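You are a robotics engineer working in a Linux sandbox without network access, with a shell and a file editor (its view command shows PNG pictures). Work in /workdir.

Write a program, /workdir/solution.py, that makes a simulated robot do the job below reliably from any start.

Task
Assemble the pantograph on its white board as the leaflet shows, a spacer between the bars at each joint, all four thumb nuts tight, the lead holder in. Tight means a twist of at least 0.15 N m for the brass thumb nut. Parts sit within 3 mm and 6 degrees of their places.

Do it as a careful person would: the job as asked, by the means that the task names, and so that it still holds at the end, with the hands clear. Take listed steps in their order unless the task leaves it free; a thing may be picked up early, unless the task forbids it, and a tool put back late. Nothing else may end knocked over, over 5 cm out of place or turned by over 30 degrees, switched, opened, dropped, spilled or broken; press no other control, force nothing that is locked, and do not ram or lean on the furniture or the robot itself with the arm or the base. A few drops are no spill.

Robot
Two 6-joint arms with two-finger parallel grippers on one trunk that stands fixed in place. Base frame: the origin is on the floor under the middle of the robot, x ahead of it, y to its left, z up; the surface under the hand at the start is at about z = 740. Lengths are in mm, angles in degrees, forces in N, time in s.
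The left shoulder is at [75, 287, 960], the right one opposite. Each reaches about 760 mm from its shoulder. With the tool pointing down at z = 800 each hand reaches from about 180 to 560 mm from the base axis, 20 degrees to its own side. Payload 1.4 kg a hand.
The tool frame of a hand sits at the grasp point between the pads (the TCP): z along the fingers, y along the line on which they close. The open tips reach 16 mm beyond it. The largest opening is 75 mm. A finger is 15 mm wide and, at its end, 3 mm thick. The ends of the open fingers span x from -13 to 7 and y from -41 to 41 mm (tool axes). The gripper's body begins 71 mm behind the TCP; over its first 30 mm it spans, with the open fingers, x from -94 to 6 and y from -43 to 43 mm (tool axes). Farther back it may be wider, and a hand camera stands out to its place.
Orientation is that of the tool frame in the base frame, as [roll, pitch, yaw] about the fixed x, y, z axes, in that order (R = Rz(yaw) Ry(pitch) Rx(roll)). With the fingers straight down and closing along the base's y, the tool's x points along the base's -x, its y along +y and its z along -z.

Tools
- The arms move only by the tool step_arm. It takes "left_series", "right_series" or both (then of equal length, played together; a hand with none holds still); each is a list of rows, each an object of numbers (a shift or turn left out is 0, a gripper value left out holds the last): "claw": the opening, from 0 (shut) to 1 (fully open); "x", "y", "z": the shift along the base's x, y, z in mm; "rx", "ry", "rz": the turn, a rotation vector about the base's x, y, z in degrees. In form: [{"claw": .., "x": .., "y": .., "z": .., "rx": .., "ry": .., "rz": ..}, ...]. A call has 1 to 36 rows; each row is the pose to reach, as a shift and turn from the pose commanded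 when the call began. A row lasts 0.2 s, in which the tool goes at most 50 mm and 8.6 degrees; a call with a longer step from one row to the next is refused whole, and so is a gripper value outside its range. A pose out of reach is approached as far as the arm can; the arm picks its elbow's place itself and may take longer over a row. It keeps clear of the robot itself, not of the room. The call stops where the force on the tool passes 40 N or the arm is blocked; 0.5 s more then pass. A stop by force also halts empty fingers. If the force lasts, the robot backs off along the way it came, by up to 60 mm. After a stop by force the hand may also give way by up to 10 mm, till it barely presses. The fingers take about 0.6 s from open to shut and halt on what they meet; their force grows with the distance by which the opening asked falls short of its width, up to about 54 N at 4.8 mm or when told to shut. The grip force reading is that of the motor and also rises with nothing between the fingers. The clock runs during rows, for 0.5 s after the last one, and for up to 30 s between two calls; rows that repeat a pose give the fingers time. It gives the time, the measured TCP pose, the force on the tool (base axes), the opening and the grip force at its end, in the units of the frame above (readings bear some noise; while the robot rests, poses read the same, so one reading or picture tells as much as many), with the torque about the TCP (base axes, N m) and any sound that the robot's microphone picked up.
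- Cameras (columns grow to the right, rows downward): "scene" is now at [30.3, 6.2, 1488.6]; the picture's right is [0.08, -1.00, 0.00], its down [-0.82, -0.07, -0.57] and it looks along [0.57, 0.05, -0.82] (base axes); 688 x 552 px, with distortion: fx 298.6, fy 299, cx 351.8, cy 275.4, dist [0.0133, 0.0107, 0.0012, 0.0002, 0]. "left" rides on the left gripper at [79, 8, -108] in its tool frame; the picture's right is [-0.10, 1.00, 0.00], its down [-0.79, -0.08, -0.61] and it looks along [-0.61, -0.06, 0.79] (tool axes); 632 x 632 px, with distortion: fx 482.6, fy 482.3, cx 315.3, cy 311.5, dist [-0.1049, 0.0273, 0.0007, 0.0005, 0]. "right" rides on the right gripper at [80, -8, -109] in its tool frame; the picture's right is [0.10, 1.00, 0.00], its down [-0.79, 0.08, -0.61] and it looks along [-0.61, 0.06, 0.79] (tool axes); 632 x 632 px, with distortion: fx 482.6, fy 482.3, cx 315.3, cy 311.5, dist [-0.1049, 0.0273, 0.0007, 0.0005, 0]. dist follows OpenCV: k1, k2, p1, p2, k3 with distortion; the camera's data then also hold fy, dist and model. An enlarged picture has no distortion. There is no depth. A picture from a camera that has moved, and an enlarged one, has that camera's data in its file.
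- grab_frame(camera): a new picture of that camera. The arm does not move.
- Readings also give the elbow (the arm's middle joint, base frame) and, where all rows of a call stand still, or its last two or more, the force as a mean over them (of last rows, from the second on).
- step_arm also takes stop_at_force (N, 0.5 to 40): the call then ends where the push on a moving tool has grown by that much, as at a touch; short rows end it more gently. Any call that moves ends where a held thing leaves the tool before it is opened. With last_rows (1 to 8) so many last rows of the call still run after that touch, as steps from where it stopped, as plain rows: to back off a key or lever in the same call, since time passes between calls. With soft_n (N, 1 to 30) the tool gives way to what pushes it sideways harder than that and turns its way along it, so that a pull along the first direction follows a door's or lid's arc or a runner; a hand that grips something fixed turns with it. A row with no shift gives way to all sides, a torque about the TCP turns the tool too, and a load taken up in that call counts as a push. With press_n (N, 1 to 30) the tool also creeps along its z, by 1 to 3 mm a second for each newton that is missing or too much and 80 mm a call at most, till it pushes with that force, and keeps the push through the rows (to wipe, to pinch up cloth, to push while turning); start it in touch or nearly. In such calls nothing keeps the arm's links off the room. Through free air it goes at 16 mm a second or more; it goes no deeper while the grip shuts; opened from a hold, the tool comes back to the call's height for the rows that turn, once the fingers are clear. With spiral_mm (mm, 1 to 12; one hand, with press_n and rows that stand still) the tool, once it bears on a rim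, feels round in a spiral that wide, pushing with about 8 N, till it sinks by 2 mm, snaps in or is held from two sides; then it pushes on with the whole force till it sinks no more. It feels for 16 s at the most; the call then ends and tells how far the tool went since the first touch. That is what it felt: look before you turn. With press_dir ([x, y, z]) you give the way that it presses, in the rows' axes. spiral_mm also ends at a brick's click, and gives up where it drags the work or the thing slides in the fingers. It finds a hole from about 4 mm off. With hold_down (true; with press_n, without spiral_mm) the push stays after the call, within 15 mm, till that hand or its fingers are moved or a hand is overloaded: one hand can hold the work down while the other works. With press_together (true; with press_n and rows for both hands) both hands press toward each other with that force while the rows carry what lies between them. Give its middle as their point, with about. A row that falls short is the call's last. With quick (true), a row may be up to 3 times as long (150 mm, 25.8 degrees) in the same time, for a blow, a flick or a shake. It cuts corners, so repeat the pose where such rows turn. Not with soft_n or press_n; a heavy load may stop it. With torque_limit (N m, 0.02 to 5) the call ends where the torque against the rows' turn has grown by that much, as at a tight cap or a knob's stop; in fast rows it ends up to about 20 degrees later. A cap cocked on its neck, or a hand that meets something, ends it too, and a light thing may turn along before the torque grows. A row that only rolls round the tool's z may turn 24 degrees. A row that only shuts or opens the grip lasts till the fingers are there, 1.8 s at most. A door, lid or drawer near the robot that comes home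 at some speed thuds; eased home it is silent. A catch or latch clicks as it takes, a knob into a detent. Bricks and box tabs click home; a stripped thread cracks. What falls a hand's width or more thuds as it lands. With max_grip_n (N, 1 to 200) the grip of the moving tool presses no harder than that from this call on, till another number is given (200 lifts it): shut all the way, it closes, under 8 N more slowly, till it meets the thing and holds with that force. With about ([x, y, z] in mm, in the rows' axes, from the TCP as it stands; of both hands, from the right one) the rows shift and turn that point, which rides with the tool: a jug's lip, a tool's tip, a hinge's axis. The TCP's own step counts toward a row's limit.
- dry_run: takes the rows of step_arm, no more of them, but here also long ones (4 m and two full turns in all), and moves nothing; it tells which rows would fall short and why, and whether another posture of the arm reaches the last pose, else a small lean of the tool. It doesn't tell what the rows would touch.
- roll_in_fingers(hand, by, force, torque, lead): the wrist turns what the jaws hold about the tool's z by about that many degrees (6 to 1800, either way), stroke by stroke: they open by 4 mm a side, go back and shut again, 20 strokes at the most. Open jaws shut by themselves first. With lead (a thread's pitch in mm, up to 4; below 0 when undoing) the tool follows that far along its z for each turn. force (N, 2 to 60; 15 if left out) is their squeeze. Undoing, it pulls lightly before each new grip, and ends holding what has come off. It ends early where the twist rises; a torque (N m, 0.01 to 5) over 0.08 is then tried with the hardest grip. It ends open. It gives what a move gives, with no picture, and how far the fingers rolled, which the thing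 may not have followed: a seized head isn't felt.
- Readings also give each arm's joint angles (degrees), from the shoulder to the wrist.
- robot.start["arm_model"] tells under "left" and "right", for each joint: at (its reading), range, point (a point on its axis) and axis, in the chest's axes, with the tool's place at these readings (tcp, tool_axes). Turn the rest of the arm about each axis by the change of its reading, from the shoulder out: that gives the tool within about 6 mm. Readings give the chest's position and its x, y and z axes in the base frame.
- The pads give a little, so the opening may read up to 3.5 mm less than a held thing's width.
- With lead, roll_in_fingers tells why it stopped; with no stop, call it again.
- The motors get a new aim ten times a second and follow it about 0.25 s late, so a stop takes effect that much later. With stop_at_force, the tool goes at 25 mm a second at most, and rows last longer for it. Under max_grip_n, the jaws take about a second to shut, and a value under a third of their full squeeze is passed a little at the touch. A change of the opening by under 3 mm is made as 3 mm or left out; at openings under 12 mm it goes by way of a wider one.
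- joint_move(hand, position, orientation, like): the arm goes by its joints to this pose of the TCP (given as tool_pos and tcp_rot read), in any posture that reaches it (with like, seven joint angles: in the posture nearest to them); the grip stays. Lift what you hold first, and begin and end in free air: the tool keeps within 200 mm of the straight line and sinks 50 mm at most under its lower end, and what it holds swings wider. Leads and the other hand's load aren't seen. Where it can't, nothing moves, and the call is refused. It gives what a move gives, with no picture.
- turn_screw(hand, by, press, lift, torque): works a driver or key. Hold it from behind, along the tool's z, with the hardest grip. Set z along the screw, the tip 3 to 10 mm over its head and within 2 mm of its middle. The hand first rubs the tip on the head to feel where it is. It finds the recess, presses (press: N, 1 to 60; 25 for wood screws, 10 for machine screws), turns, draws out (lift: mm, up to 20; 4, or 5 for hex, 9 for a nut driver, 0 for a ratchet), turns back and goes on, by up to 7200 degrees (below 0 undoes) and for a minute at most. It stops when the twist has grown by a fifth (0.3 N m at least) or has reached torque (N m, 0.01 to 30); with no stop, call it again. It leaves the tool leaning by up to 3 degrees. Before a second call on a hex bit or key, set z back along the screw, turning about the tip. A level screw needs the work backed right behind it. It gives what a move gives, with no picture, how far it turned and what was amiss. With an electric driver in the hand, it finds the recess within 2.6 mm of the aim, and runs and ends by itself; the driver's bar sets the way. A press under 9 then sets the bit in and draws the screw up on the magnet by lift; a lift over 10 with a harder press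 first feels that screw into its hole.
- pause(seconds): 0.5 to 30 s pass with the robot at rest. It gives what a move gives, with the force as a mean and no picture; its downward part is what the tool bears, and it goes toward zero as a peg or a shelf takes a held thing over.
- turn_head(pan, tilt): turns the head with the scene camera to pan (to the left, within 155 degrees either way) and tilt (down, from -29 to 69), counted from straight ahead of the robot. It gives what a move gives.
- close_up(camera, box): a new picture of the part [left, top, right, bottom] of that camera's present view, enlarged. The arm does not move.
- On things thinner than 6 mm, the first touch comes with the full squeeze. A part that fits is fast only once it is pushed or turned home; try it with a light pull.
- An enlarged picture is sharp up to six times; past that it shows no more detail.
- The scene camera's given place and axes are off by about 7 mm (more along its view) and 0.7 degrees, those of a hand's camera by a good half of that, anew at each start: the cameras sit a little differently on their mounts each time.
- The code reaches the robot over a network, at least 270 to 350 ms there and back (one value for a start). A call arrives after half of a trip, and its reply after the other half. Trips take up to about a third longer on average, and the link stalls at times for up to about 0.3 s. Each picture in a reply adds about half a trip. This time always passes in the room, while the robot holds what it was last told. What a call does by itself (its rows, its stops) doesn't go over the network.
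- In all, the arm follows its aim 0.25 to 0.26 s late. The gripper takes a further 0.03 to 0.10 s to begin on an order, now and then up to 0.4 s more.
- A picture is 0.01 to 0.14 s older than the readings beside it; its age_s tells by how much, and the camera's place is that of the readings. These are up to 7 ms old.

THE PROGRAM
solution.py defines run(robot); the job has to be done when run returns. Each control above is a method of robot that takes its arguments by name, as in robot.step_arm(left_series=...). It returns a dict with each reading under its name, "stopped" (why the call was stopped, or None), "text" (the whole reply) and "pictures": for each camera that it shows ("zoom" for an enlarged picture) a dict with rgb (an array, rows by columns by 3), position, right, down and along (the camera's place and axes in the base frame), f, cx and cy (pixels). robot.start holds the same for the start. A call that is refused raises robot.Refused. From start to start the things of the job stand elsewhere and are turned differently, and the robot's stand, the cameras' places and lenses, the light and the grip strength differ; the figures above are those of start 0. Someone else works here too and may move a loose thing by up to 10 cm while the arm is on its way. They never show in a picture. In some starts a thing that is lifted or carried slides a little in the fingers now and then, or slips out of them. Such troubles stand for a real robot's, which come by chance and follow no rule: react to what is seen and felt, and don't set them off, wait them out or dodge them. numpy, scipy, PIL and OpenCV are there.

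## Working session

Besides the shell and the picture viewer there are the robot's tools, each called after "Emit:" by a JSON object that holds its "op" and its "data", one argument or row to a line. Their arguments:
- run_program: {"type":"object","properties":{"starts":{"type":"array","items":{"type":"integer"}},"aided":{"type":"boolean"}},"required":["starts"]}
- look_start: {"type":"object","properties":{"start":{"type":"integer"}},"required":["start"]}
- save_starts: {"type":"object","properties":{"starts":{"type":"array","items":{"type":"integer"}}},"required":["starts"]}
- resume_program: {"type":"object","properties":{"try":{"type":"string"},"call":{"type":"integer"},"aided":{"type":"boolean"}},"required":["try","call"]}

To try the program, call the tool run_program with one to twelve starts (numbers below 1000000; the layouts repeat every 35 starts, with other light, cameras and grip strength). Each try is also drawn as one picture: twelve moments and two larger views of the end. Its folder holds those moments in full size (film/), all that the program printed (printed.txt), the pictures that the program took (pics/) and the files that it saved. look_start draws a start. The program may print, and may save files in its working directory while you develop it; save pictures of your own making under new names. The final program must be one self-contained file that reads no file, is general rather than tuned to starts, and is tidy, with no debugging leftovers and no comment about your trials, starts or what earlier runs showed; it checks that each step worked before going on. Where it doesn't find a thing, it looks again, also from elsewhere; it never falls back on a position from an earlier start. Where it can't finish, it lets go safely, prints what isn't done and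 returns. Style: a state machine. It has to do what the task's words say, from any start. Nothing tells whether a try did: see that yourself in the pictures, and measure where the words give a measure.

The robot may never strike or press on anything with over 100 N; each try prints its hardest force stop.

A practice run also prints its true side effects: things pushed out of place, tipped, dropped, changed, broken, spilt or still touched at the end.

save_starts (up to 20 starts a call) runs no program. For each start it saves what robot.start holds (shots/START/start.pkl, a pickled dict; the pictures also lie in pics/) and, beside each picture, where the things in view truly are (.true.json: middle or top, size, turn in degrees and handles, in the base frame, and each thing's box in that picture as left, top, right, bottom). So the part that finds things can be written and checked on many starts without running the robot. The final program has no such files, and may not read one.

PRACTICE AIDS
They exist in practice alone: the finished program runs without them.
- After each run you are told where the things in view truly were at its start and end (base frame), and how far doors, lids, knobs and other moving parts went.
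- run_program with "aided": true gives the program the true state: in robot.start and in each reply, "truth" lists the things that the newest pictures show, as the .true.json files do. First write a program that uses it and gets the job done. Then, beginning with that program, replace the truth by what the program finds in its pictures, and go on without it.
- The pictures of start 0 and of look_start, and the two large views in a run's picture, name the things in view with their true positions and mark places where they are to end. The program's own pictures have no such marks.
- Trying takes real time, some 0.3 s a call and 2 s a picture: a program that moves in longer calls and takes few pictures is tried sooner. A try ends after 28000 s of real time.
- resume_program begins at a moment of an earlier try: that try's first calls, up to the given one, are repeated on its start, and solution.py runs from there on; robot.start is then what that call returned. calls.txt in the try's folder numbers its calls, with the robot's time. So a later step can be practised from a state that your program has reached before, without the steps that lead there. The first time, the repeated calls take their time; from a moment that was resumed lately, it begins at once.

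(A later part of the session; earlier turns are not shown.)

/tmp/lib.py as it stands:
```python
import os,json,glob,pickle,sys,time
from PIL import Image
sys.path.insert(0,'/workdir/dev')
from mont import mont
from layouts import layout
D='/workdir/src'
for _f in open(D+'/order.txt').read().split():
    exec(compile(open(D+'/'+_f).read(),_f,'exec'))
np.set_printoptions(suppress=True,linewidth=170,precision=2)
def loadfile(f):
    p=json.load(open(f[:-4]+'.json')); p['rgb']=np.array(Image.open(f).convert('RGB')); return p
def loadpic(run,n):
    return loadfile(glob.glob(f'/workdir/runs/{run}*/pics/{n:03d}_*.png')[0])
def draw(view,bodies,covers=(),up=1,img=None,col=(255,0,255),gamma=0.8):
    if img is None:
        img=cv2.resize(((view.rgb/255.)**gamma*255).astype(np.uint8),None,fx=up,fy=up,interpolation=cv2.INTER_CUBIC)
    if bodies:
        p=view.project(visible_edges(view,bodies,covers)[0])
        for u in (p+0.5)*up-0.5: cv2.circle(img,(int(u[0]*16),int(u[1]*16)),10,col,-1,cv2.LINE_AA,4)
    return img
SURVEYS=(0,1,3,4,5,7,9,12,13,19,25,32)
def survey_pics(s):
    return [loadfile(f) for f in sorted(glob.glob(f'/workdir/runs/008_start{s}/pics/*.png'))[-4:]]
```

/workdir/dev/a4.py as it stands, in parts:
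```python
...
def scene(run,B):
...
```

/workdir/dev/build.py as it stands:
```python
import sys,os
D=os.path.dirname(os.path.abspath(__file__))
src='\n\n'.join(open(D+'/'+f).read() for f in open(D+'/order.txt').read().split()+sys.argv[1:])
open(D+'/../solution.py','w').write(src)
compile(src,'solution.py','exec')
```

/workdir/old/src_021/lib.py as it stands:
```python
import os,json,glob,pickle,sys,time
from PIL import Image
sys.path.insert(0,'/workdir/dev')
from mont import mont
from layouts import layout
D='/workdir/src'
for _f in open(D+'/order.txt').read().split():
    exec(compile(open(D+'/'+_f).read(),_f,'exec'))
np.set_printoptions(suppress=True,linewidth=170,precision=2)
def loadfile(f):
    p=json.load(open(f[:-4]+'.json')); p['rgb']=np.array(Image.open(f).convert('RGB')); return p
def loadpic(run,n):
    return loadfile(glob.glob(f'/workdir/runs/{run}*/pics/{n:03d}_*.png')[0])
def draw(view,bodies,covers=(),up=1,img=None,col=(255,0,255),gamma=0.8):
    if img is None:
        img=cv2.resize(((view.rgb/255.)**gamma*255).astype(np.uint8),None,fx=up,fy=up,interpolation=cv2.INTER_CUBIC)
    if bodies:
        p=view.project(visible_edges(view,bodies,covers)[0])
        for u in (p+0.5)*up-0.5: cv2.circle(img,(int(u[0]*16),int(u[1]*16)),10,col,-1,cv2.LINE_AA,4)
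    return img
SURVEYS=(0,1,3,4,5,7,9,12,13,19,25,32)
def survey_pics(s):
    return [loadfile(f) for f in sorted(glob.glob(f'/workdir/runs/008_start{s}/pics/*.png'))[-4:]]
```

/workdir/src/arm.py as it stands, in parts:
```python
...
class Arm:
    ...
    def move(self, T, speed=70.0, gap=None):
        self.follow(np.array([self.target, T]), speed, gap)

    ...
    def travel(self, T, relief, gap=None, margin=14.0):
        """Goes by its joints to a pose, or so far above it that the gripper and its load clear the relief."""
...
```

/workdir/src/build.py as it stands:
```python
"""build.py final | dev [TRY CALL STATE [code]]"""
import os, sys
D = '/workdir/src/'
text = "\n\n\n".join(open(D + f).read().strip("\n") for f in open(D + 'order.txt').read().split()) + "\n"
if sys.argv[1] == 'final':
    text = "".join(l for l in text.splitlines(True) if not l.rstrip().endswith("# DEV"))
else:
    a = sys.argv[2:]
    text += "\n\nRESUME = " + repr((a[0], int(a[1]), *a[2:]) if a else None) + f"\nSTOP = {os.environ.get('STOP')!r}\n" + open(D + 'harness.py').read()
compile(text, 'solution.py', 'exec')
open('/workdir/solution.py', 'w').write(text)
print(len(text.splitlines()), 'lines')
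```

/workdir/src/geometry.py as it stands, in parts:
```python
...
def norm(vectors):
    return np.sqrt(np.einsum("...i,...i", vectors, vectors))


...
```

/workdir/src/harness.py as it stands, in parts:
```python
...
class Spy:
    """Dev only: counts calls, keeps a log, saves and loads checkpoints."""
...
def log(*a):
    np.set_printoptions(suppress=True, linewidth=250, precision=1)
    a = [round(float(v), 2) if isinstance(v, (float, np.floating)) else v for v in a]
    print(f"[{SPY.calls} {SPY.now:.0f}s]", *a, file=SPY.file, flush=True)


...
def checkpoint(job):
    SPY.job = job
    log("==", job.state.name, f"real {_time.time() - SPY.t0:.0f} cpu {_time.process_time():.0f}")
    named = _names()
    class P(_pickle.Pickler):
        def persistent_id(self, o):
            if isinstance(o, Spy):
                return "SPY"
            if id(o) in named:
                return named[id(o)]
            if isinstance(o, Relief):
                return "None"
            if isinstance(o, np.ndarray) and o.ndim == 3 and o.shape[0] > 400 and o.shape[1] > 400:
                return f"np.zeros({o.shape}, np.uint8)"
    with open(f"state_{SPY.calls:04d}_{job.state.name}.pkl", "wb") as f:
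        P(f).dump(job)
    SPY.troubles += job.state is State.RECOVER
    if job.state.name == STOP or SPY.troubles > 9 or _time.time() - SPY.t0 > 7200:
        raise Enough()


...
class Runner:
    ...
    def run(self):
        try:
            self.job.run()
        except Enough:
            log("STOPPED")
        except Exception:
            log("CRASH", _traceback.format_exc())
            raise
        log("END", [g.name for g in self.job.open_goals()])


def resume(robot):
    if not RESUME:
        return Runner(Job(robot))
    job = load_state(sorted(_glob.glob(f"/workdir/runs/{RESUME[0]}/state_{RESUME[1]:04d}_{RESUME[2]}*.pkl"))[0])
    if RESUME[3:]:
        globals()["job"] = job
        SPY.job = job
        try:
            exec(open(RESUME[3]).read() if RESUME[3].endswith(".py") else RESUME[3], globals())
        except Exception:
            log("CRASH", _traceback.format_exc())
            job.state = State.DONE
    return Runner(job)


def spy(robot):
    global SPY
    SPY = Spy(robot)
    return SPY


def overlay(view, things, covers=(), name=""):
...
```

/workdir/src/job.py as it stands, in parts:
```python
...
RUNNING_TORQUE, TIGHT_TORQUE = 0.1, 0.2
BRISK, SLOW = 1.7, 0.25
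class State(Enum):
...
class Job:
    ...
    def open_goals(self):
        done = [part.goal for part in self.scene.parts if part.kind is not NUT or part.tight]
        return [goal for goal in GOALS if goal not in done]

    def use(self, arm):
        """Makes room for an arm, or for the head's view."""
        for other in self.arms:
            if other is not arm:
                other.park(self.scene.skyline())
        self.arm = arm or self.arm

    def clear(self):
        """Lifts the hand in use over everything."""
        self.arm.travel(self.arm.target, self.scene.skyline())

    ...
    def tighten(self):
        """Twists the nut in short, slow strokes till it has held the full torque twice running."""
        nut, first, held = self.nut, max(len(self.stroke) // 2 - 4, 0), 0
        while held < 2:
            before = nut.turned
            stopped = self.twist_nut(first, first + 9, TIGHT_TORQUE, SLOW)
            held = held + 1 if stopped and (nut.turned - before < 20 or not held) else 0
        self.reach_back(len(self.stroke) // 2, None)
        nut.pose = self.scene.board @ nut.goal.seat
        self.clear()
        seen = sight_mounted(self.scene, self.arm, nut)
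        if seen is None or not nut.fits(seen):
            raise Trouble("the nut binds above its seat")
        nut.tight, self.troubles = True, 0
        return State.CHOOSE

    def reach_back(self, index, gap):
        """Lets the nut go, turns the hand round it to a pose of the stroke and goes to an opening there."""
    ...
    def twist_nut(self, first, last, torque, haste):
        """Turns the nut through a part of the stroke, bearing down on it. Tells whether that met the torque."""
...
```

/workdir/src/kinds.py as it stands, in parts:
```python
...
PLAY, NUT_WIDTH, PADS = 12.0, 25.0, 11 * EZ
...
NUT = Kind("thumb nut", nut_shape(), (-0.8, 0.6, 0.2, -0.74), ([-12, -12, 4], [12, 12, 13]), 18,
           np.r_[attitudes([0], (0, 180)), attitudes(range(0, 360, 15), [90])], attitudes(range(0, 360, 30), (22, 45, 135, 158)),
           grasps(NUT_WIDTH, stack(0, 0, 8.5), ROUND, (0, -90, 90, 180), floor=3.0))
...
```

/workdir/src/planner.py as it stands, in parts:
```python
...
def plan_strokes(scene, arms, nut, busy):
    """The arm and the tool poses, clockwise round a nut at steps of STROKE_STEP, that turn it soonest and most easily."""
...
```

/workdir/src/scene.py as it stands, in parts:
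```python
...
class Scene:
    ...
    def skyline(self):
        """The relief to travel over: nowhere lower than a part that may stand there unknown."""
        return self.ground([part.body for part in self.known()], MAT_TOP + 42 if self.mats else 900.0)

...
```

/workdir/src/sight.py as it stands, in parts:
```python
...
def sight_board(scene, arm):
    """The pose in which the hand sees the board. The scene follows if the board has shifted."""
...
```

```bash
cd /workdir; python3 - <<'E'
import re
p='src/job.py'; s=open(p).read()
old='''        nut, first, held = self.nut, max(len(self.stroke) // 2 - 4, 0), 0
        while held < 2:
            before = nut.turned
            stopped = self.twist_nut(first, first + 9, TIGHT_TORQUE, SLOW)
'''
new='''        nut, first, held, begun = self.nut, max(len(self.stroke) // 2 - 4, 0), 0, self.nut.turned
        while held < 2:
            before = nut.turned
            if before > begun + 120:
                self.reach_back(len(self.stroke) // 2, None)
                return State.RUN_DOWN
            stopped = self.twist_nut(first, first + 9, TIGHT_TORQUE, SLOW)
'''
assert old in s
open(p,'w').write(s.replace(old,new))
p='src/harness.py'; s=open(p).read()
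s=s.replace('SPY.troubles > 9 or _time.time() - SPY.t0 > 7200','SPY.troubles > 7 or _time.time() - SPY.t0 > 8400')
s=s.replace('''        log("END", [g.name for g in self.job.open_goals()])
''','''        log("END", [g.name for g in self.job.open_goals()])
        if not self.job.open_goals() and norm(self.job.scene.board[:2, 3] - [485, 139]) < 12:
            ladder(self.job)


def ladder(job):
    job.nut = nut = [p for p in job.scene.parts if p.kind is NUT and "tracer" in p.goal.name][0]
    arm, job.stroke = plan_strokes(job.scene, job.arms, nut, job.arm)
    middle = job.stroke[len(job.stroke) // 2]
    job.use(arm)
    arm.travel(nut.pose @ middle, job.scene.skyline(), NUT_WIDTH + PLAY)
    sight_board(job.scene, arm)
    arm.move(nut.pose @ middle)
    first = max(len(job.stroke) // 2 - 4, 0)
    for limit in (0.25, 0.3, 0.35, 0.4, 0.5, 0.7):
        log("LADDER", limit)
        job.twist_nut(first, first + 9, limit, SLOW)
    job.reach_back(len(job.stroke) // 2, None)
    job.clear()
''')
s=s.replace('''    SPY = Spy(robot)
''','''    SPY = Spy(robot)
    import os
    log({k: v for k, v in os.environ.items() if "THREAD" in k}, cv2.getNumThreads())
''')
open(p,'w').write(s)
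E
python3 src/build.py dev; N=5 timeout 400 python3 src/t_job.py n 2 2>&1 | tail -8; cat src/t_job.py | head -60; ls runs | tail -3; df -h /workdir | tail -1; free -m
```

```text
2071 lines
2 sim 165 cpu 7 gre0R0w14>0 red1R20w6>20 bla1L20w6>20 bla1L28w6>28 bla1R35w6>35 
import sys; sys.path.insert(0,'/workdir/src')
import lib
from lib import *
from t_plan import scene_of, R as R0
class Fake:
    Refused=KeyError
    def __init__(s):
        s.start=R0.start; s.t=0; s.calls=0; s.T={}; s.gap={h:75.0 for h in SIDE}
        for h in SIDE:
            r,p,y=s.start[h+'_tcp_rot']; s.T[h]=pose(turn(2,y)@turn(1,p)@turn(0,r),s.start[h+'_tool_pos'])
    def step_arm(s,**k):
        h=[h for h in SIDE if h+'_series' in k][0]; rows=k[h+'_series']; assert len(rows)<=36
        T0=s.T[h]; stopped=None; s.calls+=1; s.t+=0.85
        for r in rows:
            T=displaced(T0,np.array([r[q] for q in ('x','y','z','rx','ry','rz')]))
            d=norm(difference(T,s.T[h]).reshape(2,3)); assert (d<np.array([50,8.6])*(3 if k.get('quick') else 1)).all(),d
            s.T[h]=T; s.t+=0.2
            if 'claw' in r:
                g=r['claw']*75 or ((NUT_WIDTH if job.state in (State.RUN_DOWN,State.TIGHTEN) else job.grasp.width)-1.4)
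                s.t+=0.5*(g!=s.gap[h]); s.gap[h]=g
            if 'torque_limit' in k and job.nut.turned-r['rz']>2160+k['torque_limit']/0.0085: stopped='torque'; break
        out={'stopped':stopped,'text':''}
        for h in SIDE:
            out[h+'_tcp_rot']=Rotation.from_matrix(s.T[h][:3,:3]).as_euler('xyz',degrees=True); out[h+'_tool_pos']=s.T[h][:3,3]; out[h+'_finger_gap']=s.gap[h]
        return out
def pic(v):
    robot.t+=0.55; robot.calls+=1; return v
lib.sight_loose=lambda sc,a,p: pic(p.pose)
lib.sight_load=lambda a,k: pic(False)
lib.sight_board=lambda sc,a: pic(sc.board)
lib.sight_mounted=lambda sc,a,p: pic(p.pose)
lib.status=lambda a:''
last=[0,0]
out=[]
def cp(j):
    if VERB: print(f'{robot.calls} {robot.t:.0f} cpu {time.process_time():.0f}',j.state.name)
    if j.state in (State.SEEK,State.RECOVER) or len(GOALS)-len(j.open_goals())>=int(os.environ.get('N',99)):
        out.append('FAIL' if j.state in (State.SEEK,State.RECOVER) else ''); raise StopIteration
lib.checkpoint=cp
VERB=sys.argv[1]=='v'
def lg(*a):
    if VERB and a[0] in ('FETCH','TIGHTEN','TROUBLE','CARRY'): print('    ',*a)
    if a[0]=='FETCH': out.append(f"{a[1].split()[0][:3]}{a[4]:.0f}{a[2][0].upper()}{a[8]:.0f}w{a[10]:.0f}"+(f"!s{a[12]}r{abs(a[16])*10:.0f}" if a[14] else ''))
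    if a[0]=='CARRY': out[-1]+=f">{a[4]:.0f}"+('' if a[1] else '+')
    if a[0]=='TIGHTEN': out[-1]+=f"/{a[2][0]}{4*a[3]-4}p{a[4]:.0f}"
lib.log=lg
for n in sys.argv[2:]:
    robot=Fake(); job=Job(robot); job.scene=scene_of(int(n),flip=sys.argv[1]=='f'); job.state=State.CHOOSE; job.scene.survey=lambda:None; out.clear()
    for a in job.arms: a.samples=[1]
    t0=time.process_time()
    try: job.run()
    except StopIteration: pass
    print(n,'sim',round(robot.t),'cpu',round(time.process_time()-t0),*out,flush=True)
024_start56
024_start62
024_start69
/dev/vda        252G  2.7G   79G   4% /
               total        used        free      shared  buff/cache   available
Mem:            3984         364        3469          13         376        3620
Swap:              0           0           0
```

```bash
cd /workdir; (timeout 500 python3 src/t_job.py n 23 26 16 > /tmp/a.txt 2>&1 &  timeout 500 python3 src/t_job.py n 0 11 13 > /tmp/b.txt 2>&1; wait); cat /tmp/a.txt /tmp/b.txt
```

```text
23 sim 1358 cpu 44 gre0R20w20>20 red1R28w6>28 bla2R40w6>40 bla1R40w6>40 bla2R44w6>44 lon0L10w22>10 sho0L20w22>20 spa2R40w20>40 spa2R35w20>35 spa1R20w20>20 spa1R10w20>10 sho0L10w22>10 lon7L10w22>10+ lon2R40w22>40 thu2R44w25>44/r72p48 thu1R35w25>35/l136p20 thu0R20w25>20/r136p20 thu0R10w25>10/r216p10 lea1R35w12>35
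26 sim 1150 cpu 48 gre0R10w20>10 red0R10w6>10 bla1R35w6>35 bla1R35w6>35 bla0R20w6>20 lon0L0w22>0 sho0L0w22>0 spa1L20w20>20 spa2R35w20>35 spa1R20w20>20 spa1R10w20>10 sho0L0w22>0 lon1L0w22>0 thu0L20w25>20/l152p20 thu1L20w25>20/l224p0 thu0R20w25>20/r216p10 thu0R10w25>10/r216p10 lea0R20w12>20
16 sim 1344 cpu 40 gre0R10w20>10 red1R28w6>28 bla1R40w6>40 bla1R35w6>35 bla1R29w20>40 lon0L10w22>10 sho0L20w22>20 spa2R40w20>40 spa1R28w20>28 spa1R20w20>20 spa1R10w20>10 sho0L10w22>10 lon5L10w22>10+ lon1R10w22>10 thu2R40w25>40/r80p48 thu1R28w25>28/l144p20 thu0R20w25>20/r152p20 thu0R10w25>10/r216p10 lea1R28w12>28
0 sim 1609 cpu 51 gre1R36w14>35 red1R35w6>35 bla13R40w20>40+ bla7L10w20>10+ bla3L42w6>48 bla7R48w6>48+ bla1L20w6>20 bla1R35w6>35 lon0L20w22>20 sho0L20w22>20 spa2L44w20>44 spa3L48w20>48 spa2R35w20>35 spa1R28w20>28 sho0L10w22>10 lon6L20w22>20+ lon1R20w22>20 thu2L44w25>44/l64p48 thu1L35w25>35/l112p28 thu1R35w25>35/r80p40 thu1R28w25>28/l216p10 lea1R40w12>40
11 sim 1549 cpu 53 gre0R20w14>20 bla2L44w6>44 bla5R35w6>35+ bla0L20w6>20 red2R48w6>48 bla7L35w6>55+ bla1L28w6>28 lon0L20w22>20 sho0L10w22>10 spa2L40w20>40 spa2L44w20>44 spa2R40w20>40 spa1R28w20>28 sho0L10w22>10 lon6L10w22>10+ lon1R28w22>28 thu2L40w25>40/l72p48 thu1L35w25>35/l128p20 thu1R40w25>40/l92p35 thu1R28w25>28/l216p10 lea1R35w12>35
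13 sim 1451 cpu 47 gre1R20w14>20 red1R35w6>35 bla1L40w6>40 bla4R10w6>10+ bla0L20w6>20 bla15L38w6!s-16r6>55+ bla1L28w6!s0r0>28 lon0L10w22>10 sho0L10w22>10 spa2L40w20>40 spa2L40w20>40 spa2R40w20>40 spa2R35w20>35 sho0L10w22>10 lon7L20w22>20+ lon1L28w22>28 thu1L40w25>40/l80p48 thu1L28w25>28/l152p20 thu1L35w25>35/l104p28 thu1R35w25>35/l216p10 lea1R40w12>40
```

Emit:
{"op": "run_program", "data": {
  "starts": [72,93,96,83,84,91,95,97,70,81,86,87],
  "aided": true
}}

```text
start 72: the program ran to its end; ended at 1705 s after 673 calls; force stops 0; side effects: none; picture: runs/025_start72/film.png
truly, at the start (base frame, mm): pantograph board middle [485.0, 139.0, 763.0], turned -88.0 degrees; long brown bar middle [503.0, 425.0, 764.0], turned 0.0 degrees; short pale bar middle [503.0, 485.0, 764.0], turned 0.0 degrees; long blue bar middle [503.0, 543.0, 764.0], turned 0.0 degrees; short pale bar middle [503.0, 367.0, 764.0], turned 0.0 degrees; black pivot middle [627.0, -75.0, 772.0], turned -82.0 degrees; white spacer middle [478.0, -75.0, 759.0], turned -90.0 degrees; black pivot middle [439.0, -123.0, 772.0], turned 92.0 degrees; white spacer middle [478.0, -130.0, 759.0], turned -90.0 degrees; black pivot middle [359.0, -158.0, 772.0], turned -78.0 degrees; white spacer middle [478.0, -185.0, 759.0], turned -90.0 degrees; red tracer pivot middle [605.0, -260.0, 772.0], turned -69.0 degrees; white spacer middle [478.0, -240.0, 759.0], turned -90.0 degrees; green pencil socket middle [401.0, -287.0, 769.0], turned -162.0 degrees; orange lead holder middle [621.0, -185.0, 803.0], turned -90.0 degrees; brass thumb nut middle [398.0, -75.0, 755.0], turned -90.0 degrees
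truly, at the end (base frame, mm): pantograph board middle [485.0, 139.0, 763.0], turned -88.0 degrees; long brown bar middle [490.0, 201.0, 771.0], turned -32.0 degrees; short pale bar middle [447.0, 169.0, 781.0], turned 36.0 degrees; long blue bar middle [494.0, 79.0, 781.0], turned -144.0 degrees; short pale bar middle [448.0, 107.0, 771.0], turned -32.0 degrees; black pivot middle [494.0, 79.0, 773.0], turned -90.0 degrees; black pivot middle [490.0, 201.0, 773.0], turned 90.0 degrees; white spacer middle [402.0, 136.0, 776.0], turned -90.0 degrees; red tracer pivot middle [402.0, 136.0, 773.0], turned 0.0 degrees; white spacer middle [494.0, 79.0, 776.0], turned -148.0 degrees; green pencil socket middle [406.0, 15.0, 770.0], turned 92.0 degrees; orange lead holder middle [406.0, 15.0, 801.0], turned -68.0 degrees; brass thumb nut middle [583.0, 142.0, 790.0], turned -70.0 degrees; brass thumb nut middle [402.0, 136.0, 790.0], turned -65.0 degrees; brass thumb nut middle [490.0, 201.0, 790.0], turned -94.0 degrees; brass thumb nut middle [494.0, 79.0, 790.0], turned -134.0 degrees
fetch: the spacer is not to be seen between the fingers

start 93: the program ran to its end; ended at 1767 s after 700 calls; force stops 0; side effects: none; picture: runs/025_start93/film.png
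truly, at the start (base frame, mm): pantograph board middle [533.0, -5.0, 763.0], turned -88.0 degrees; long brown bar middle [553.0, 275.0, 764.0], turned 0.0 degrees; short pale bar middle [553.0, 335.0, 764.0], turned 0.0 degrees; long blue bar middle [553.0, 393.0, 764.0], turned 0.0 degrees; short pale bar middle [553.0, 217.0, 764.0], turned 0.0 degrees; black pivot middle [697.0, -186.0, 772.0], turned 160.0 degrees; white spacer middle [528.0, -225.0, 759.0], turned -90.0 degrees; black pivot middle [688.0, -403.0, 772.0], turned -35.0 degrees; white spacer middle [528.0, -280.0, 759.0], turned -90.0 degrees; black pivot middle [489.0, -187.0, 772.0], turned -1.0 degrees; white spacer middle [528.0, -335.0, 759.0], turned -90.0 degrees; red tracer pivot middle [619.0, -312.0, 772.0], turned 98.0 degrees; white spacer middle [528.0, -390.0, 759.0], turned -90.0 degrees; green pencil socket middle [573.0, -418.0, 769.0], turned 68.0 degrees; orange lead holder middle [670.0, -335.0, 803.0], turned -90.0 degrees; brass thumb nut middle [448.0, -225.0, 755.0], turned -90.0 degrees
truly, at the end (base frame, mm): pantograph board middle [533.0, -4.0, 763.0], turned -88.0 degrees; long brown bar middle [538.0, 56.0, 771.0], turned -32.0 degrees; short pale bar middle [496.0, -36.0, 771.0], turned -32.0 degrees; long blue bar middle [542.0, -65.0, 781.0], turned -144.0 degrees; short pale bar middle [494.0, 25.0, 781.0], turned 36.0 degrees; black pivot middle [542.0, -65.0, 773.0], turned -180.0 degrees; white spacer middle [630.0, -1.0, 776.0], turned -104.0 degrees; black pivot middle [630.0, -1.0, 773.0], turned 2.0 degrees; white spacer middle [542.0, -65.0, 776.0], turned -99.0 degrees; red tracer pivot middle [450.0, -7.0, 773.0], turned -180.0 degrees; white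 spacer middle [450.0, -7.0, 776.0], turned -47.0 degrees; green pencil socket middle [454.0, -129.0, 770.0], turned -88.0 degrees; orange lead holder middle [455.0, -129.0, 801.0], turned -108.0 degrees; brass thumb nut middle [542.0, -65.0, 790.0], turned -153.0 degrees; brass thumb nut middle [538.0, 57.0, 790.0], turned -133.0 degrees; brass thumb nut middle [450.0, -7.0, 790.0], turned -95.0 degrees

start 96: the program ran to its end; ended at 1780 s after 731 calls; force stops 0; side effects: none; picture: runs/025_start96/film.png
truly, at the start (base frame, mm): pantograph board middle [446.0, 89.0, 763.0], turned -91.0 degrees; long brown bar middle [453.0, 375.0, 764.0], turned 0.0 degrees; short pale bar middle [453.0, 435.0, 764.0], turned 0.0 degrees; long blue bar middle [453.0, 493.0, 764.0], turned 0.0 degrees; short pale bar middle [453.0, 317.0, 764.0], turned 0.0 degrees; black pivot middle [611.0, -309.0, 772.0], turned 60.0 degrees; white spacer middle [435.0, -124.0, 759.0], turned -88.0 degrees; black pivot middle [474.0, -196.0, 772.0], turned -175.0 degrees; white spacer middle [437.0, -179.0, 759.0], turned -88.0 degrees; black pivot middle [543.0, -108.0, 772.0], turned 147.0 degrees; white spacer middle [439.0, -234.0, 759.0], turned -88.0 degrees; red tracer pivot middle [453.0, -338.0, 772.0], turned -46.0 degrees; white spacer middle [441.0, -289.0, 759.0], turned -88.0 degrees; green pencil socket middle [549.0, -173.0, 769.0], turned 13.0 degrees; orange lead holder middle [581.0, -228.0, 803.0], turned -88.0 degrees; brass thumb nut middle [355.0, -127.0, 755.0], turned -88.0 degrees
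truly, at the end (base frame, mm): pantograph board middle [447.0, 89.0, 763.0], turned -91.0 degrees; long brown bar middle [455.0, 149.0, 771.0], turned -35.0 degrees; short pale bar middle [409.0, 120.0, 781.0], turned 33.0 degrees; long blue bar middle [452.0, 27.0, 781.0], turned -147.0 degrees; short pale bar middle [408.0, 58.0, 771.0], turned -35.0 degrees; black pivot middle [452.0, 27.0, 773.0], turned 87.0 degrees; white spacer middle [544.0, 87.0, 776.0], turned -66.0 degrees; black pivot middle [544.0, 86.0, 773.0], turned 179.0 degrees; white spacer middle [364.0, 90.0, 776.0], turned -72.0 degrees; black pivot middle [455.0, 149.0, 773.0], turned 178.0 degrees; white spacer middle [452.0, 27.0, 776.0], turned -69.0 degrees; red tracer pivot middle [364.0, 90.0, 773.0], turned -3.0 degrees; white spacer middle [455.0, 149.0, 776.0], turned -89.0 degrees; green pencil socket middle [361.0, -32.0, 771.0], turned 89.0 degrees; orange lead holder middle [361.0, -32.0, 801.0], turned -51.0 degrees; brass thumb nut middle [544.0, 86.0, 790.0], turned -72.0 degrees
fetch: the part slipped out of the fingers
run_down: the board is not where it was
run_down: the board is not where it was
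run_down: the board is not where it was

start 83: the program ran to its end; ended at 1023 s after 488 calls; force stops 1, the hardest at 40 N; side effects: none; picture: runs/025_start83/film.png
truly, at the start (base frame, mm): pantograph board middle [568.0, 145.0, 763.0], turned -90.0 degrees; long brown bar middle [553.0, 425.0, 764.0], turned 0.0 degrees; short pale bar middle [553.0, 485.0, 764.0], turned 0.0 degrees; long blue bar middle [553.0, 543.0, 764.0], turned 0.0 degrees; short pale bar middle [553.0, 367.0, 764.0], turned 0.0 degrees; black pivot middle [667.0, -5.0, 758.0], turned 109.0 degrees; white spacer middle [528.0, -75.0, 759.0], turned -90.0 degrees; black pivot middle [533.0, -276.0, 772.0], turned -27.0 degrees; white spacer middle [528.0, -130.0, 759.0], turned -90.0 degrees; black pivot middle [507.0, -39.0, 772.0], turned 178.0 degrees; white spacer middle [528.0, -185.0, 759.0], turned -90.0 degrees; red tracer pivot middle [679.0, -265.0, 772.0], turned -15.0 degrees; white spacer middle [528.0, -240.0, 759.0], turned -90.0 degrees; green pencil socket middle [588.0, -209.0, 769.0], turned 146.0 degrees; orange lead holder middle [671.0, -185.0, 803.0], turned -90.0 degrees; brass thumb nut middle [448.0, -75.0, 755.0], turned -90.0 degrees
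truly, at the end (base frame, mm): pantograph board middle [568.0, 145.0, 763.0], turned -90.0 degrees; long brown bar middle [576.0, 206.0, 771.0], turned -34.0 degrees; short pale bar middle [553.0, 485.0, 764.0], turned 0.0 degrees; long blue bar middle [553.0, 543.0, 764.0], turned 0.0 degrees; short pale bar middle [530.0, 114.0, 771.0], turned -34.0 degrees; black pivot middle [575.0, 84.0, 773.0], turned 0.0 degrees; white spacer middle [665.0, 145.0, 776.0], turned -50.0 degrees; black pivot middle [575.0, 206.0, 773.0], turned 0.0 degrees; white spacer middle [576.0, 206.0, 776.0], turned -51.0 degrees; black pivot middle [665.0, 145.0, 773.0], turned -180.0 degrees; white spacer middle [575.0, 84.0, 776.0], turned -65.0 degrees; red tracer pivot middle [485.0, 145.0, 773.0], turned 0.0 degrees; white spacer middle [528.0, -240.0, 759.0], turned -90.0 degrees; green pencil socket middle [485.0, 23.0, 770.0], turned -90.0 degrees; orange lead holder middle [671.0, -184.0, 803.0], turned -90.0 degrees; brass thumb nut middle [448.0, -75.0, 755.0], turned -90.0 degrees
calibrate: the right arm was stopped: stopped in row 7 (right hand): the force on the tool passed its limit at 40 N (the readings are from after the stop); the commanded pose is now the measured one
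check: the green pencil socket does not sit in its place
seek: no spacer is to be found that can be taken to its place
fetch: the spacer is not where it was
fetch: the spacer is not where it was
seek: no spacer is to be found that can be taken to its place
seek: no spacer is to be found that can be taken to its place
seek: no spacer is to be found that can be taken to its place

start 84: the program ran to its end; ended at 842 s after 269 calls; force stops 0; side effects: none; picture: runs/025_start84/film.png
truly, at the start (base frame, mm): pantograph board middle [469.0, 149.0, 763.0], turned -90.0 degrees; long brown bar middle [503.0, 425.0, 764.0], turned 0.0 degrees; short pale bar middle [503.0, 485.0, 764.0], turned 0.0 degrees; long blue bar middle [503.0, 543.0, 764.0], turned 0.0 degrees; short pale bar middle [503.0, 367.0, 764.0], turned 0.0 degrees; black pivot middle [689.0, -250.0, 750.0], turned -123.0 degrees; white spacer middle [478.0, -75.0, 759.0], turned -90.0 degrees; black pivot middle [472.0, -281.0, 772.0], turned 101.0 degrees; white spacer middle [478.0, -130.0, 759.0], turned -90.0 degrees; black pivot middle [685.0, -165.0, 750.0], turned -65.0 degrees; white spacer middle [478.0, -185.0, 759.0], turned -90.0 degrees; red tracer pivot middle [547.0, -229.0, 772.0], turned 10.0 degrees; white spacer middle [478.0, -240.0, 759.0], turned -90.0 degrees; green pencil socket middle [603.0, -140.0, 769.0], turned 130.0 degrees; orange lead holder middle [620.0, -185.0, 803.0], turned -90.0 degrees; brass thumb nut middle [398.0, -75.0, 755.0], turned -90.0 degrees
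truly, at the end (base frame, mm): pantograph board middle [469.0, 149.0, 763.0], turned -90.0 degrees; long brown bar middle [503.0, 425.0, 764.0], turned 0.0 degrees; short pale bar middle [503.0, 485.0, 764.0], turned 0.0 degrees; long blue bar middle [503.0, 543.0, 764.0], turned 0.0 degrees; short pale bar middle [503.0, 367.0, 764.0], turned 0.0 degrees; black pivot middle [475.0, 210.0, 773.0], turned -90.0 degrees; white spacer middle [520.0, -81.0, 759.0], turned -90.0 degrees; black pivot middle [566.0, 150.0, 773.0], turned 90.0 degrees; white spacer middle [520.0, -137.0, 759.0], turned -90.0 degrees; black pivot middle [719.0, -176.0, 750.0], turned -90.0 degrees; white spacer middle [520.0, -192.0, 759.0], turned -90.0 degrees; red tracer pivot middle [385.0, 149.0, 773.0], turned 91.0 degrees; white spacer middle [520.0, -247.0, 759.0], turned -90.0 degrees; green pencil socket middle [386.0, 27.0, 770.0], turned -179.0 degrees; orange lead holder middle [663.0, -193.0, 803.0], turned -131.0 degrees; brass thumb nut middle [440.0, -82.0, 755.0], turned -90.0 degrees
fetch: the black pivot is not where it was
seek: no black pivot is to be found that can be taken to its place
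fetch: the black pivot is not where it was
fetch: the part slipped out of the fingers
seek: no black pivot is to be found that can be taken to its place
seek: no black pivot is to be found that can be taken to its place
seek: no black pivot is to be found that can be taken to its place
seek: no black pivot is to be found that can be taken to its place

start 91: the program ran to its end; ended at 1748 s after 734 calls; force stops 0; side effects: none; picture: runs/025_start91/film.png
truly, at the start (base frame, mm): pantograph board middle [449.0, 89.0, 763.0], turned -90.0 degrees; long brown bar middle [453.0, 375.0, 764.0], turned 0.0 degrees; short pale bar middle [453.0, 435.0, 764.0], turned 0.0 degrees; long blue bar middle [453.0, 493.0, 764.0], turned 0.0 degrees; short pale bar middle [453.0, 317.0, 764.0], turned 0.0 degrees; black pivot middle [648.0, -254.0, 750.0], turned 8.0 degrees; white spacer middle [428.0, -125.0, 759.0], turned -90.0 degrees; black pivot middle [387.0, -278.0, 772.0], turned 47.0 degrees; white spacer middle [428.0, -180.0, 759.0], turned -90.0 degrees; black pivot middle [602.0, -324.0, 772.0], turned 89.0 degrees; white spacer middle [428.0, -235.0, 759.0], turned -90.0 degrees; red tracer pivot middle [393.0, -127.0, 772.0], turned 85.0 degrees; white spacer middle [428.0, -290.0, 759.0], turned -90.0 degrees; green pencil socket middle [488.0, -329.0, 769.0], turned 10.0 degrees; orange lead holder middle [570.0, -235.0, 803.0], turned -90.0 degrees; brass thumb nut middle [348.0, -125.0, 755.0], turned -90.0 degrees
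truly, at the end (base frame, mm): pantograph board middle [449.0, 89.0, 763.0], turned -90.0 degrees; long brown bar middle [456.0, 150.0, 771.0], turned -34.0 degrees; short pale bar middle [411.0, 120.0, 781.0], turned 34.0 degrees; long blue bar middle [457.0, 29.0, 781.0], turned -146.0 degrees; short pale bar middle [411.0, 59.0, 771.0], turned -34.0 degrees; black pivot middle [457.0, 28.0, 773.0], turned -91.0 degrees; white spacer middle [546.0, 89.0, 776.0], turned -72.0 degrees; black pivot middle [456.0, 150.0, 773.0], turned 90.0 degrees; black pivot middle [547.0, 90.0, 773.0], turned 90.0 degrees; white spacer middle [457.0, 28.0, 776.0], turned -106.0 degrees; red tracer pivot middle [366.0, 89.0, 773.0], turned 90.0 degrees; white spacer middle [366.0, 89.0, 776.0], turned -20.0 degrees; green pencil socket middle [367.0, -33.0, 770.0], turned -180.0 degrees; orange lead holder middle [367.0, -33.0, 801.0], turned -50.0 degrees; brass thumb nut middle [547.0, 90.0, 790.0], turned -101.0 degrees; brass thumb nut middle [456.0, 150.0, 790.0], turned 38.0 degrees
fetch: the part slipped out of the fingers
carry: the part slipped out of the fingers

start 95: the program ran to its end; ended at 1965 s after 795 calls; force stops 0; side effects: none; picture: runs/025_start95/film.png
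truly, at the start (base frame, mm): pantograph board middle [527.0, 36.0, 763.0], turned -93.0 degrees; long brown bar middle [553.0, 325.0, 764.0], turned 0.0 degrees; short pale bar middle [553.0, 385.0, 764.0], turned 0.0 degrees; long blue bar middle [553.0, 443.0, 764.0], turned 0.0 degrees; short pale bar middle [553.0, 267.0, 764.0], turned 0.0 degrees; black pivot middle [694.0, -98.0, 750.0], turned 168.0 degrees; white spacer middle [528.0, -175.0, 759.0], turned -90.0 degrees; black pivot middle [611.0, -351.0, 772.0], turned 101.0 degrees; white spacer middle [528.0, -230.0, 759.0], turned -90.0 degrees; black pivot middle [696.0, -227.0, 772.0], turned 31.0 degrees; white spacer middle [528.0, -285.0, 759.0], turned -90.0 degrees; red tracer pivot middle [530.0, -435.0, 750.0], turned -98.0 degrees; white spacer middle [528.0, -340.0, 759.0], turned -90.0 degrees; green pencil socket middle [672.0, -377.0, 769.0], turned -33.0 degrees; orange lead holder middle [670.0, -285.0, 803.0], turned -90.0 degrees; brass thumb nut middle [448.0, -175.0, 755.0], turned -90.0 degrees
truly, at the end (base frame, mm): pantograph board middle [527.0, 36.0, 763.0], turned -93.0 degrees; long brown bar middle [537.0, 97.0, 771.0], turned -37.0 degrees; short pale bar middle [490.0, 68.0, 781.0], turned 31.0 degrees; long blue bar middle [530.0, -25.0, 781.0], turned -149.0 degrees; short pale bar middle [487.0, 8.0, 771.0], turned -37.0 degrees; black pivot middle [531.0, -25.0, 773.0], turned 176.0 degrees; black pivot middle [624.0, 31.0, 773.0], turned 177.0 degrees; white spacer middle [444.0, 41.0, 776.0], turned 16.0 degrees; black pivot middle [537.0, 97.0, 773.0], turned 85.0 degrees; white spacer middle [537.0, 97.0, 776.0], turned -65.0 degrees; red tracer pivot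 middle [444.0, 41.0, 773.0], turned -5.0 degrees; white spacer middle [531.0, -25.0, 776.0], turned -62.0 degrees; green pencil socket middle [438.0, -81.0, 770.0], turned -3.0 degrees; orange lead holder middle [438.0, -81.0, 801.0], turned -99.0 degrees; brass thumb nut middle [624.0, 31.0, 790.0], turned -77.0 degrees; brass thumb nut middle [537.0, 97.0, 790.0], turned 77.0 degrees
fetch: the spacer is not to be seen between the fingers
fetch: the fingers missed the spacer

start 97: the program ran to its end; ended at 746 s after 311 calls; force stops 3, the hardest at 40 N; side effects: none; picture: runs/025_start97/film.png
truly, at the start (base frame, mm): pantograph board middle [480.0, 96.0, 763.0], turned -84.0 degrees; long brown bar middle [503.0, 375.0, 764.0], turned 0.0 degrees; short pale bar middle [503.0, 435.0, 764.0], turned 0.0 degrees; long blue bar middle [503.0, 493.0, 764.0], turned 0.0 degrees; short pale bar middle [503.0, 317.0, 764.0], turned 0.0 degrees; black pivot middle [690.0, -175.0, 750.0], turned 156.0 degrees; white spacer middle [478.0, -125.0, 759.0], turned -90.0 degrees; black pivot middle [513.0, -211.0, 772.0], turned -163.0 degrees; white spacer middle [478.0, -180.0, 759.0], turned -90.0 degrees; black pivot middle [685.0, -121.0, 750.0], turned -118.0 degrees; white spacer middle [478.0, -235.0, 759.0], turned -90.0 degrees; red tracer pivot middle [619.0, -181.0, 772.0], turned -159.0 degrees; white spacer middle [478.0, -290.0, 759.0], turned -90.0 degrees; green pencil socket middle [508.0, -327.0, 769.0], turned 158.0 degrees; orange lead holder middle [620.0, -235.0, 803.0], turned -90.0 degrees; brass thumb nut middle [398.0, -125.0, 755.0], turned -90.0 degrees
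truly, at the end (base frame, mm): pantograph board middle [480.0, 96.0, 763.0], turned -84.0 degrees; long brown bar middle [503.0, 375.0, 764.0], turned 0.0 degrees; short pale bar middle [503.0, 435.0, 764.0], turned 0.0 degrees; long blue bar middle [503.0, 493.0, 764.0], turned 0.0 degrees; short pale bar middle [503.0, 317.0, 764.0], turned 0.0 degrees; black pivot middle [481.0, 157.0, 773.0], turned -84.0 degrees; white spacer middle [483.0, -126.0, 759.0], turned -90.0 degrees; black pivot middle [577.0, 106.0, 773.0], turned -84.0 degrees; white spacer middle [483.0, -181.0, 759.0], turned -90.0 degrees; black pivot middle [686.0, -125.0, 750.0], turned -119.0 degrees; white spacer middle [483.0, -236.0, 759.0], turned -90.0 degrees; red tracer pivot middle [397.0, 87.0, 773.0], turned 6.0 degrees; green pencil socket middle [410.0, -34.0, 770.0], turned -174.0 degrees; orange lead holder middle [625.0, -237.0, 803.0], turned -101.0 degrees; brass thumb nut middle [403.0, -126.0, 755.0], turned -90.0 degrees; brass thumb nut middle [403.0, -181.0, 755.0], turned -90.0 degrees
fetch: the fingers missed the red tracer pivot
fetch: the black pivot is not to be seen between the fingers
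recover: the right arm was stopped: stopped in row 3 (right hand): the force on the tool passed its limit at 40 N (the readings are from after the stop); the commanded pose is now the measured one
recover: the right arm was stopped: stopped in row 3 (right hand): the force on the tool passed its limit at 40 N (the readings are from after the stop); the commanded pose is now the measured one
recover: the right arm was stopped: stopped in row 9 (right hand): the force on the tool passed its limit at 40 N (the readings are from after the stop); the commanded pose is now the measured one
fetch: the black pivot is not to be seen between the fingers
fetch: the black pivot is not where it was
fetch: the black pivot is not where it was

start 70: the program ran to its end; ended at 774 s after 304 calls; force stops 0; side effects: none; picture: runs/025_start70/film.png
truly, at the start (base frame, mm): pantograph board middle [565.0, 92.0, 763.0], turned -95.0 degrees; long brown bar middle [553.0, 375.0, 764.0], turned 0.0 degrees; short pale bar middle [553.0, 435.0, 764.0], turned 0.0 degrees; long blue bar middle [553.0, 493.0, 764.0], turned 0.0 degrees; short pale bar middle [553.0, 317.0, 764.0], turned 0.0 degrees; black pivot middle [652.0, -384.0, 750.0], turned 115.0 degrees; white spacer middle [528.0, -125.0, 759.0], turned -90.0 degrees; black pivot middle [547.0, -333.0, 772.0], turned 102.0 degrees; white spacer middle [528.0, -180.0, 759.0], turned -90.0 degrees; black pivot middle [702.0, -105.0, 772.0], turned -12.0 degrees; white spacer middle [528.0, -235.0, 759.0], turned -90.0 degrees; red tracer pivot middle [631.0, -240.0, 772.0], turned -93.0 degrees; white spacer middle [528.0, -290.0, 759.0], turned -90.0 degrees; green pencil socket middle [654.0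, -296.0, 769.0], turned -69.0 degrees; orange lead holder middle [671.0, -235.0, 803.0], turned -90.0 degrees; brass thumb nut middle [448.0, -125.0, 755.0], turned -90.0 degrees
truly, at the end (base frame, mm): pantograph board middle [564.0, 94.0, 763.0], turned -96.0 degrees; long brown bar middle [553.0, 375.0, 764.0], turned 0.0 degrees; short pale bar middle [553.0, 435.0, 764.0], turned 0.0 degrees; long blue bar middle [553.0, 493.0, 764.0], turned 0.0 degrees; short pale bar middle [553.0, 317.0, 764.0], turned 0.0 degrees; black pivot middle [660.0, 83.0, 773.0], turned -6.0 degrees; white spacer middle [516.0, -196.0, 759.0], turned -110.0 degrees; black pivot middle [578.0, 153.0, 773.0], turned -96.0 degrees; white spacer middle [497.0, -248.0, 759.0], turned -110.0 degrees; black pivot middle [687.0, -234.0, 772.0], turned -31.0 degrees; white spacer middle [478.0, -300.0, 759.0], turned -110.0 degrees; red tracer pivot middle [481.0, 103.0, 773.0], turned -96.0 degrees; white spacer middle [460.0, -351.0, 759.0], turned -110.0 degrees; green pencil socket middle [399.0, 33.0, 750.0], turned -160.0 degrees; orange lead holder middle [612.0, -350.0, 803.0], turned -119.0 degrees; brass thumb nut middle [441.0, -169.0, 755.0], turned -110.0 degrees
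seek: no black pivot is to be found that can be taken to its place
fetch: the black pivot is not where it was
seek: no black pivot is to be found that can be taken to its place
fetch: the black pivot is not where it was
survey: a mat is not to be seen
survey: a mat is not to be seen
survey: a mat is not to be seen
survey: a mat is not to be seen

start 81: the program ran to its end; ended at 2199 s after 838 calls; force stops 0; side effects: none; picture: runs/025_start81/film.png
truly, at the start (base frame, mm): pantograph board middle [586.0, 90.0, 763.0], turned -87.0 degrees; long brown bar middle [553.0, 375.0, 764.0], turned 0.0 degrees; short pale bar middle [553.0, 435.0, 764.0], turned 0.0 degrees; long blue bar middle [553.0, 493.0, 764.0], turned 0.0 degrees; short pale bar middle [553.0, 317.0, 764.0], turned 0.0 degrees; black pivot middle [572.0, -115.0, 772.0], turned 49.0 degrees; white spacer middle [528.0, -125.0, 759.0], turned -90.0 degrees; black pivot middle [640.0, -202.0, 772.0], turned 93.0 degrees; white spacer middle [528.0, -180.0, 759.0], turned -90.0 degrees; black pivot middle [361.0, -170.0, 750.0], turned -88.0 degrees; white spacer middle [528.0, -235.0, 759.0], turned -90.0 degrees; red tracer pivot middle [678.0, -197.0, 772.0], turned -25.0 degrees; white spacer middle [528.0, -290.0, 759.0], turned -90.0 degrees; green pencil socket middle [487.0, -139.0, 769.0], turned -46.0 degrees; orange lead holder middle [670.0, -235.0, 803.0], turned -90.0 degrees; brass thumb nut middle [448.0, -125.0, 755.0], turned -90.0 degrees
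truly, at the end (base frame, mm): pantograph board middle [587.0, 90.0, 763.0], turned -87.0 degrees; long brown bar middle [590.0, 152.0, 771.0], turned -32.0 degrees; short pale bar middle [547.0, 119.0, 781.0], turned 37.0 degrees; long blue bar middle [596.0, 30.0, 781.0], turned -144.0 degrees; short pale bar middle [550.0, 59.0, 771.0], turned -32.0 degrees; black pivot middle [683.0, 95.0, 773.0], turned 92.0 degrees; black pivot middle [596.0, 30.0, 773.0], turned 92.0 degrees; white spacer middle [590.0, 152.0, 776.0], turned -71.0 degrees; black pivot middle [591.0, 151.0, 773.0], turned 2.0 degrees; white spacer middle [504.0, 87.0, 776.0], turned 50.0 degrees; red tracer pivot middle [504.0, 87.0, 773.0], turned 1.0 degrees; white spacer middle [596.0, 30.0, 776.0], turned -87.0 degrees; green pencil socket middle [509.0, -35.0, 770.0], turned -88.0 degrees; orange lead holder middle [509.0, -35.0, 801.0], turned -67.0 degrees; brass thumb nut middle [683.0, 95.0, 790.0], turned -47.0 degrees; brass thumb nut middle [591.0, 151.0, 790.0], turned -83.0 degrees
fetch: the black pivot is not where it was
fetch: the black pivot is not where it was
fetch: the black pivot is not where it was

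start 86: the program ran to its end; ended at 1724 s after 788 calls; force stops 3, the hardest at 41 N; side effects: none; picture: runs/025_start86/film.png
truly, at the start (base frame, mm): pantograph board middle [520.0, 2.0, 763.0], turned -91.0 degrees; long brown bar middle [503.0, 275.0, 764.0], turned 0.0 degrees; short pale bar middle [503.0, 335.0, 764.0], turned 0.0 degrees; long blue bar middle [503.0, 393.0, 764.0], turned 0.0 degrees; short pale bar middle [503.0, 217.0, 764.0], turned 0.0 degrees; black pivot middle [557.0, -150.0, 758.0], turned -69.0 degrees; white spacer middle [478.0, -225.0, 759.0], turned -90.0 degrees; black pivot middle [615.0, -286.0, 772.0], turned 49.0 degrees; white spacer middle [478.0, -280.0, 759.0], turned -90.0 degrees; black pivot middle [645.0, -236.0, 772.0], turned -105.0 degrees; white spacer middle [478.0, -335.0, 759.0], turned -90.0 degrees; white spacer middle [478.0, -390.0, 759.0], turned -90.0 degrees; brass thumb nut middle [398.0, -225.0, 755.0], turned -90.0 degrees; brass thumb nut middle [398.0, -280.0, 755.0], turned -90.0 degrees; brass thumb nut middle [398.0, -335.0, 755.0], turned -90.0 degrees; brass thumb nut middle [398.0, -390.0, 755.0], turned -90.0 degrees
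truly, at the end (base frame, mm): pantograph board middle [520.0, 2.0, 763.0], turned -91.0 degrees; long brown bar middle [528.0, 63.0, 772.0], turned -34.0 degrees; short pale bar middle [481.0, -28.0, 771.0], turned -34.0 degrees; long blue bar middle [526.0, -58.0, 788.0], turned -147.0 degrees; short pale bar middle [482.0, 33.0, 782.0], turned 33.0 degrees; black pivot middle [526.0, -59.0, 774.0], turned -91.0 degrees; white spacer middle [618.0, 1.0, 777.0], turned -126.0 degrees; black pivot middle [528.0, 63.0, 773.0], turned 178.0 degrees; white spacer middle [526.0, -58.0, 776.0], turned -100.0 degrees; black pivot middle [618.0, 1.0, 774.0], turned -91.0 degrees; red tracer pivot middle [437.0, 3.0, 773.0], turned 89.0 degrees; white spacer middle [528.0, 63.0, 777.0], turned -89.0 degrees; green pencil socket middle [436.0, -119.0, 770.0], turned 89.0 degrees; orange lead holder middle [622.0, -335.0, 803.0], turned -90.0 degrees; brass thumb nut middle [528.0, 63.0, 794.0], turned 132.0 degrees; brass thumb nut middle [399.0, -280.0, 755.0], turned -90.0 degrees
insert: the black pivot does not go in
fetch: the right arm was stopped: stopped in row 3 (right hand): the force on the tool passed its limit at 40 N (the readings are from after the stop); the commanded pose is now the measured one
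fetch: the black pivot is not where it was
survey: the right arm was stopped: stopped in row 4 (right hand): the force on the tool passed its limit at 40 N (the readings are from after the stop); the commanded pose is now the measured one
fetch: the fingers missed the spacer
fetch: the fingers missed the spacer
run_down: the left arm was stopped: stopped in row 4 (left hand): the force on the tool passed its limit at 41 N (the readings are from after the stop); the commanded pose is now the measured one
run_down: the board is not where it was

start 87: the program ran to its end; ended at 1669 s after 698 calls; force stops 0; side effects: none; picture: runs/025_start87/film.png
truly, at the start (base frame, mm): pantograph board middle [440.0, 194.0, 763.0], turned -93.0 degrees; long brown bar middle [453.0, 475.0, 764.0], turned 0.0 degrees; short pale bar middle [453.0, 535.0, 764.0], turned 0.0 degrees; long blue bar middle [453.0, 593.0, 764.0], turned 0.0 degrees; short pale bar middle [453.0, 417.0, 764.0], turned 0.0 degrees; black pivot middle [602.0, -212.0, 772.0], turned 26.0 degrees; white spacer middle [428.0, -25.0, 759.0], turned -90.0 degrees; black pivot middle [553.0, -29.0, 772.0], turned 36.0 degrees; white spacer middle [428.0, -80.0, 759.0], turned -90.0 degrees; black pivot middle [309.0, -161.0, 772.0], turned 94.0 degrees; white spacer middle [428.0, -135.0, 759.0], turned -90.0 degrees; red tracer pivot middle [390.0, -280.0, 750.0], turned 98.0 degrees; white spacer middle [428.0, -190.0, 759.0], turned -90.0 degrees; green pencil socket middle [534.0, -149.0, 769.0], turned 170.0 degrees; orange lead holder middle [571.0, -135.0, 803.0], turned -90.0 degrees; brass thumb nut middle [348.0, -25.0, 755.0], turned -90.0 degrees
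truly, at the end (base frame, mm): pantograph board middle [440.0, 193.0, 763.0], turned -93.0 degrees; long brown bar middle [450.0, 254.0, 771.0], turned -37.0 degrees; short pale bar middle [404.0, 226.0, 781.0], turned 31.0 degrees; long blue bar middle [445.0, 132.0, 781.0], turned -149.0 degrees; short pale bar middle [401.0, 164.0, 771.0], turned -37.0 degrees; black pivot middle [444.0, 132.0, 773.0], turned 86.0 degrees; white spacer middle [450.0, 254.0, 776.0], turned 147.0 degrees; black pivot middle [451.0, 254.0, 773.0], turned -3.0 degrees; black pivot middle [537.0, 189.0, 773.0], turned 176.0 degrees; white spacer middle [444.0, 132.0, 776.0], turned -72.0 degrees; red tracer pivot middle [357.0, 197.0, 773.0], turned 176.0 degrees; white spacer middle [357.0, 197.0, 776.0], turned -91.0 degrees; green pencil socket middle [352.0, 75.0, 770.0], turned -3.0 degrees; orange lead holder middle [352.0, 75.0, 801.0], turned -52.0 degrees; brass thumb nut middle [537.0, 189.0, 790.0], turned -89.0 degrees; brass thumb nut middle [451.0, 254.0, 790.0], turned -56.0 degrees
```

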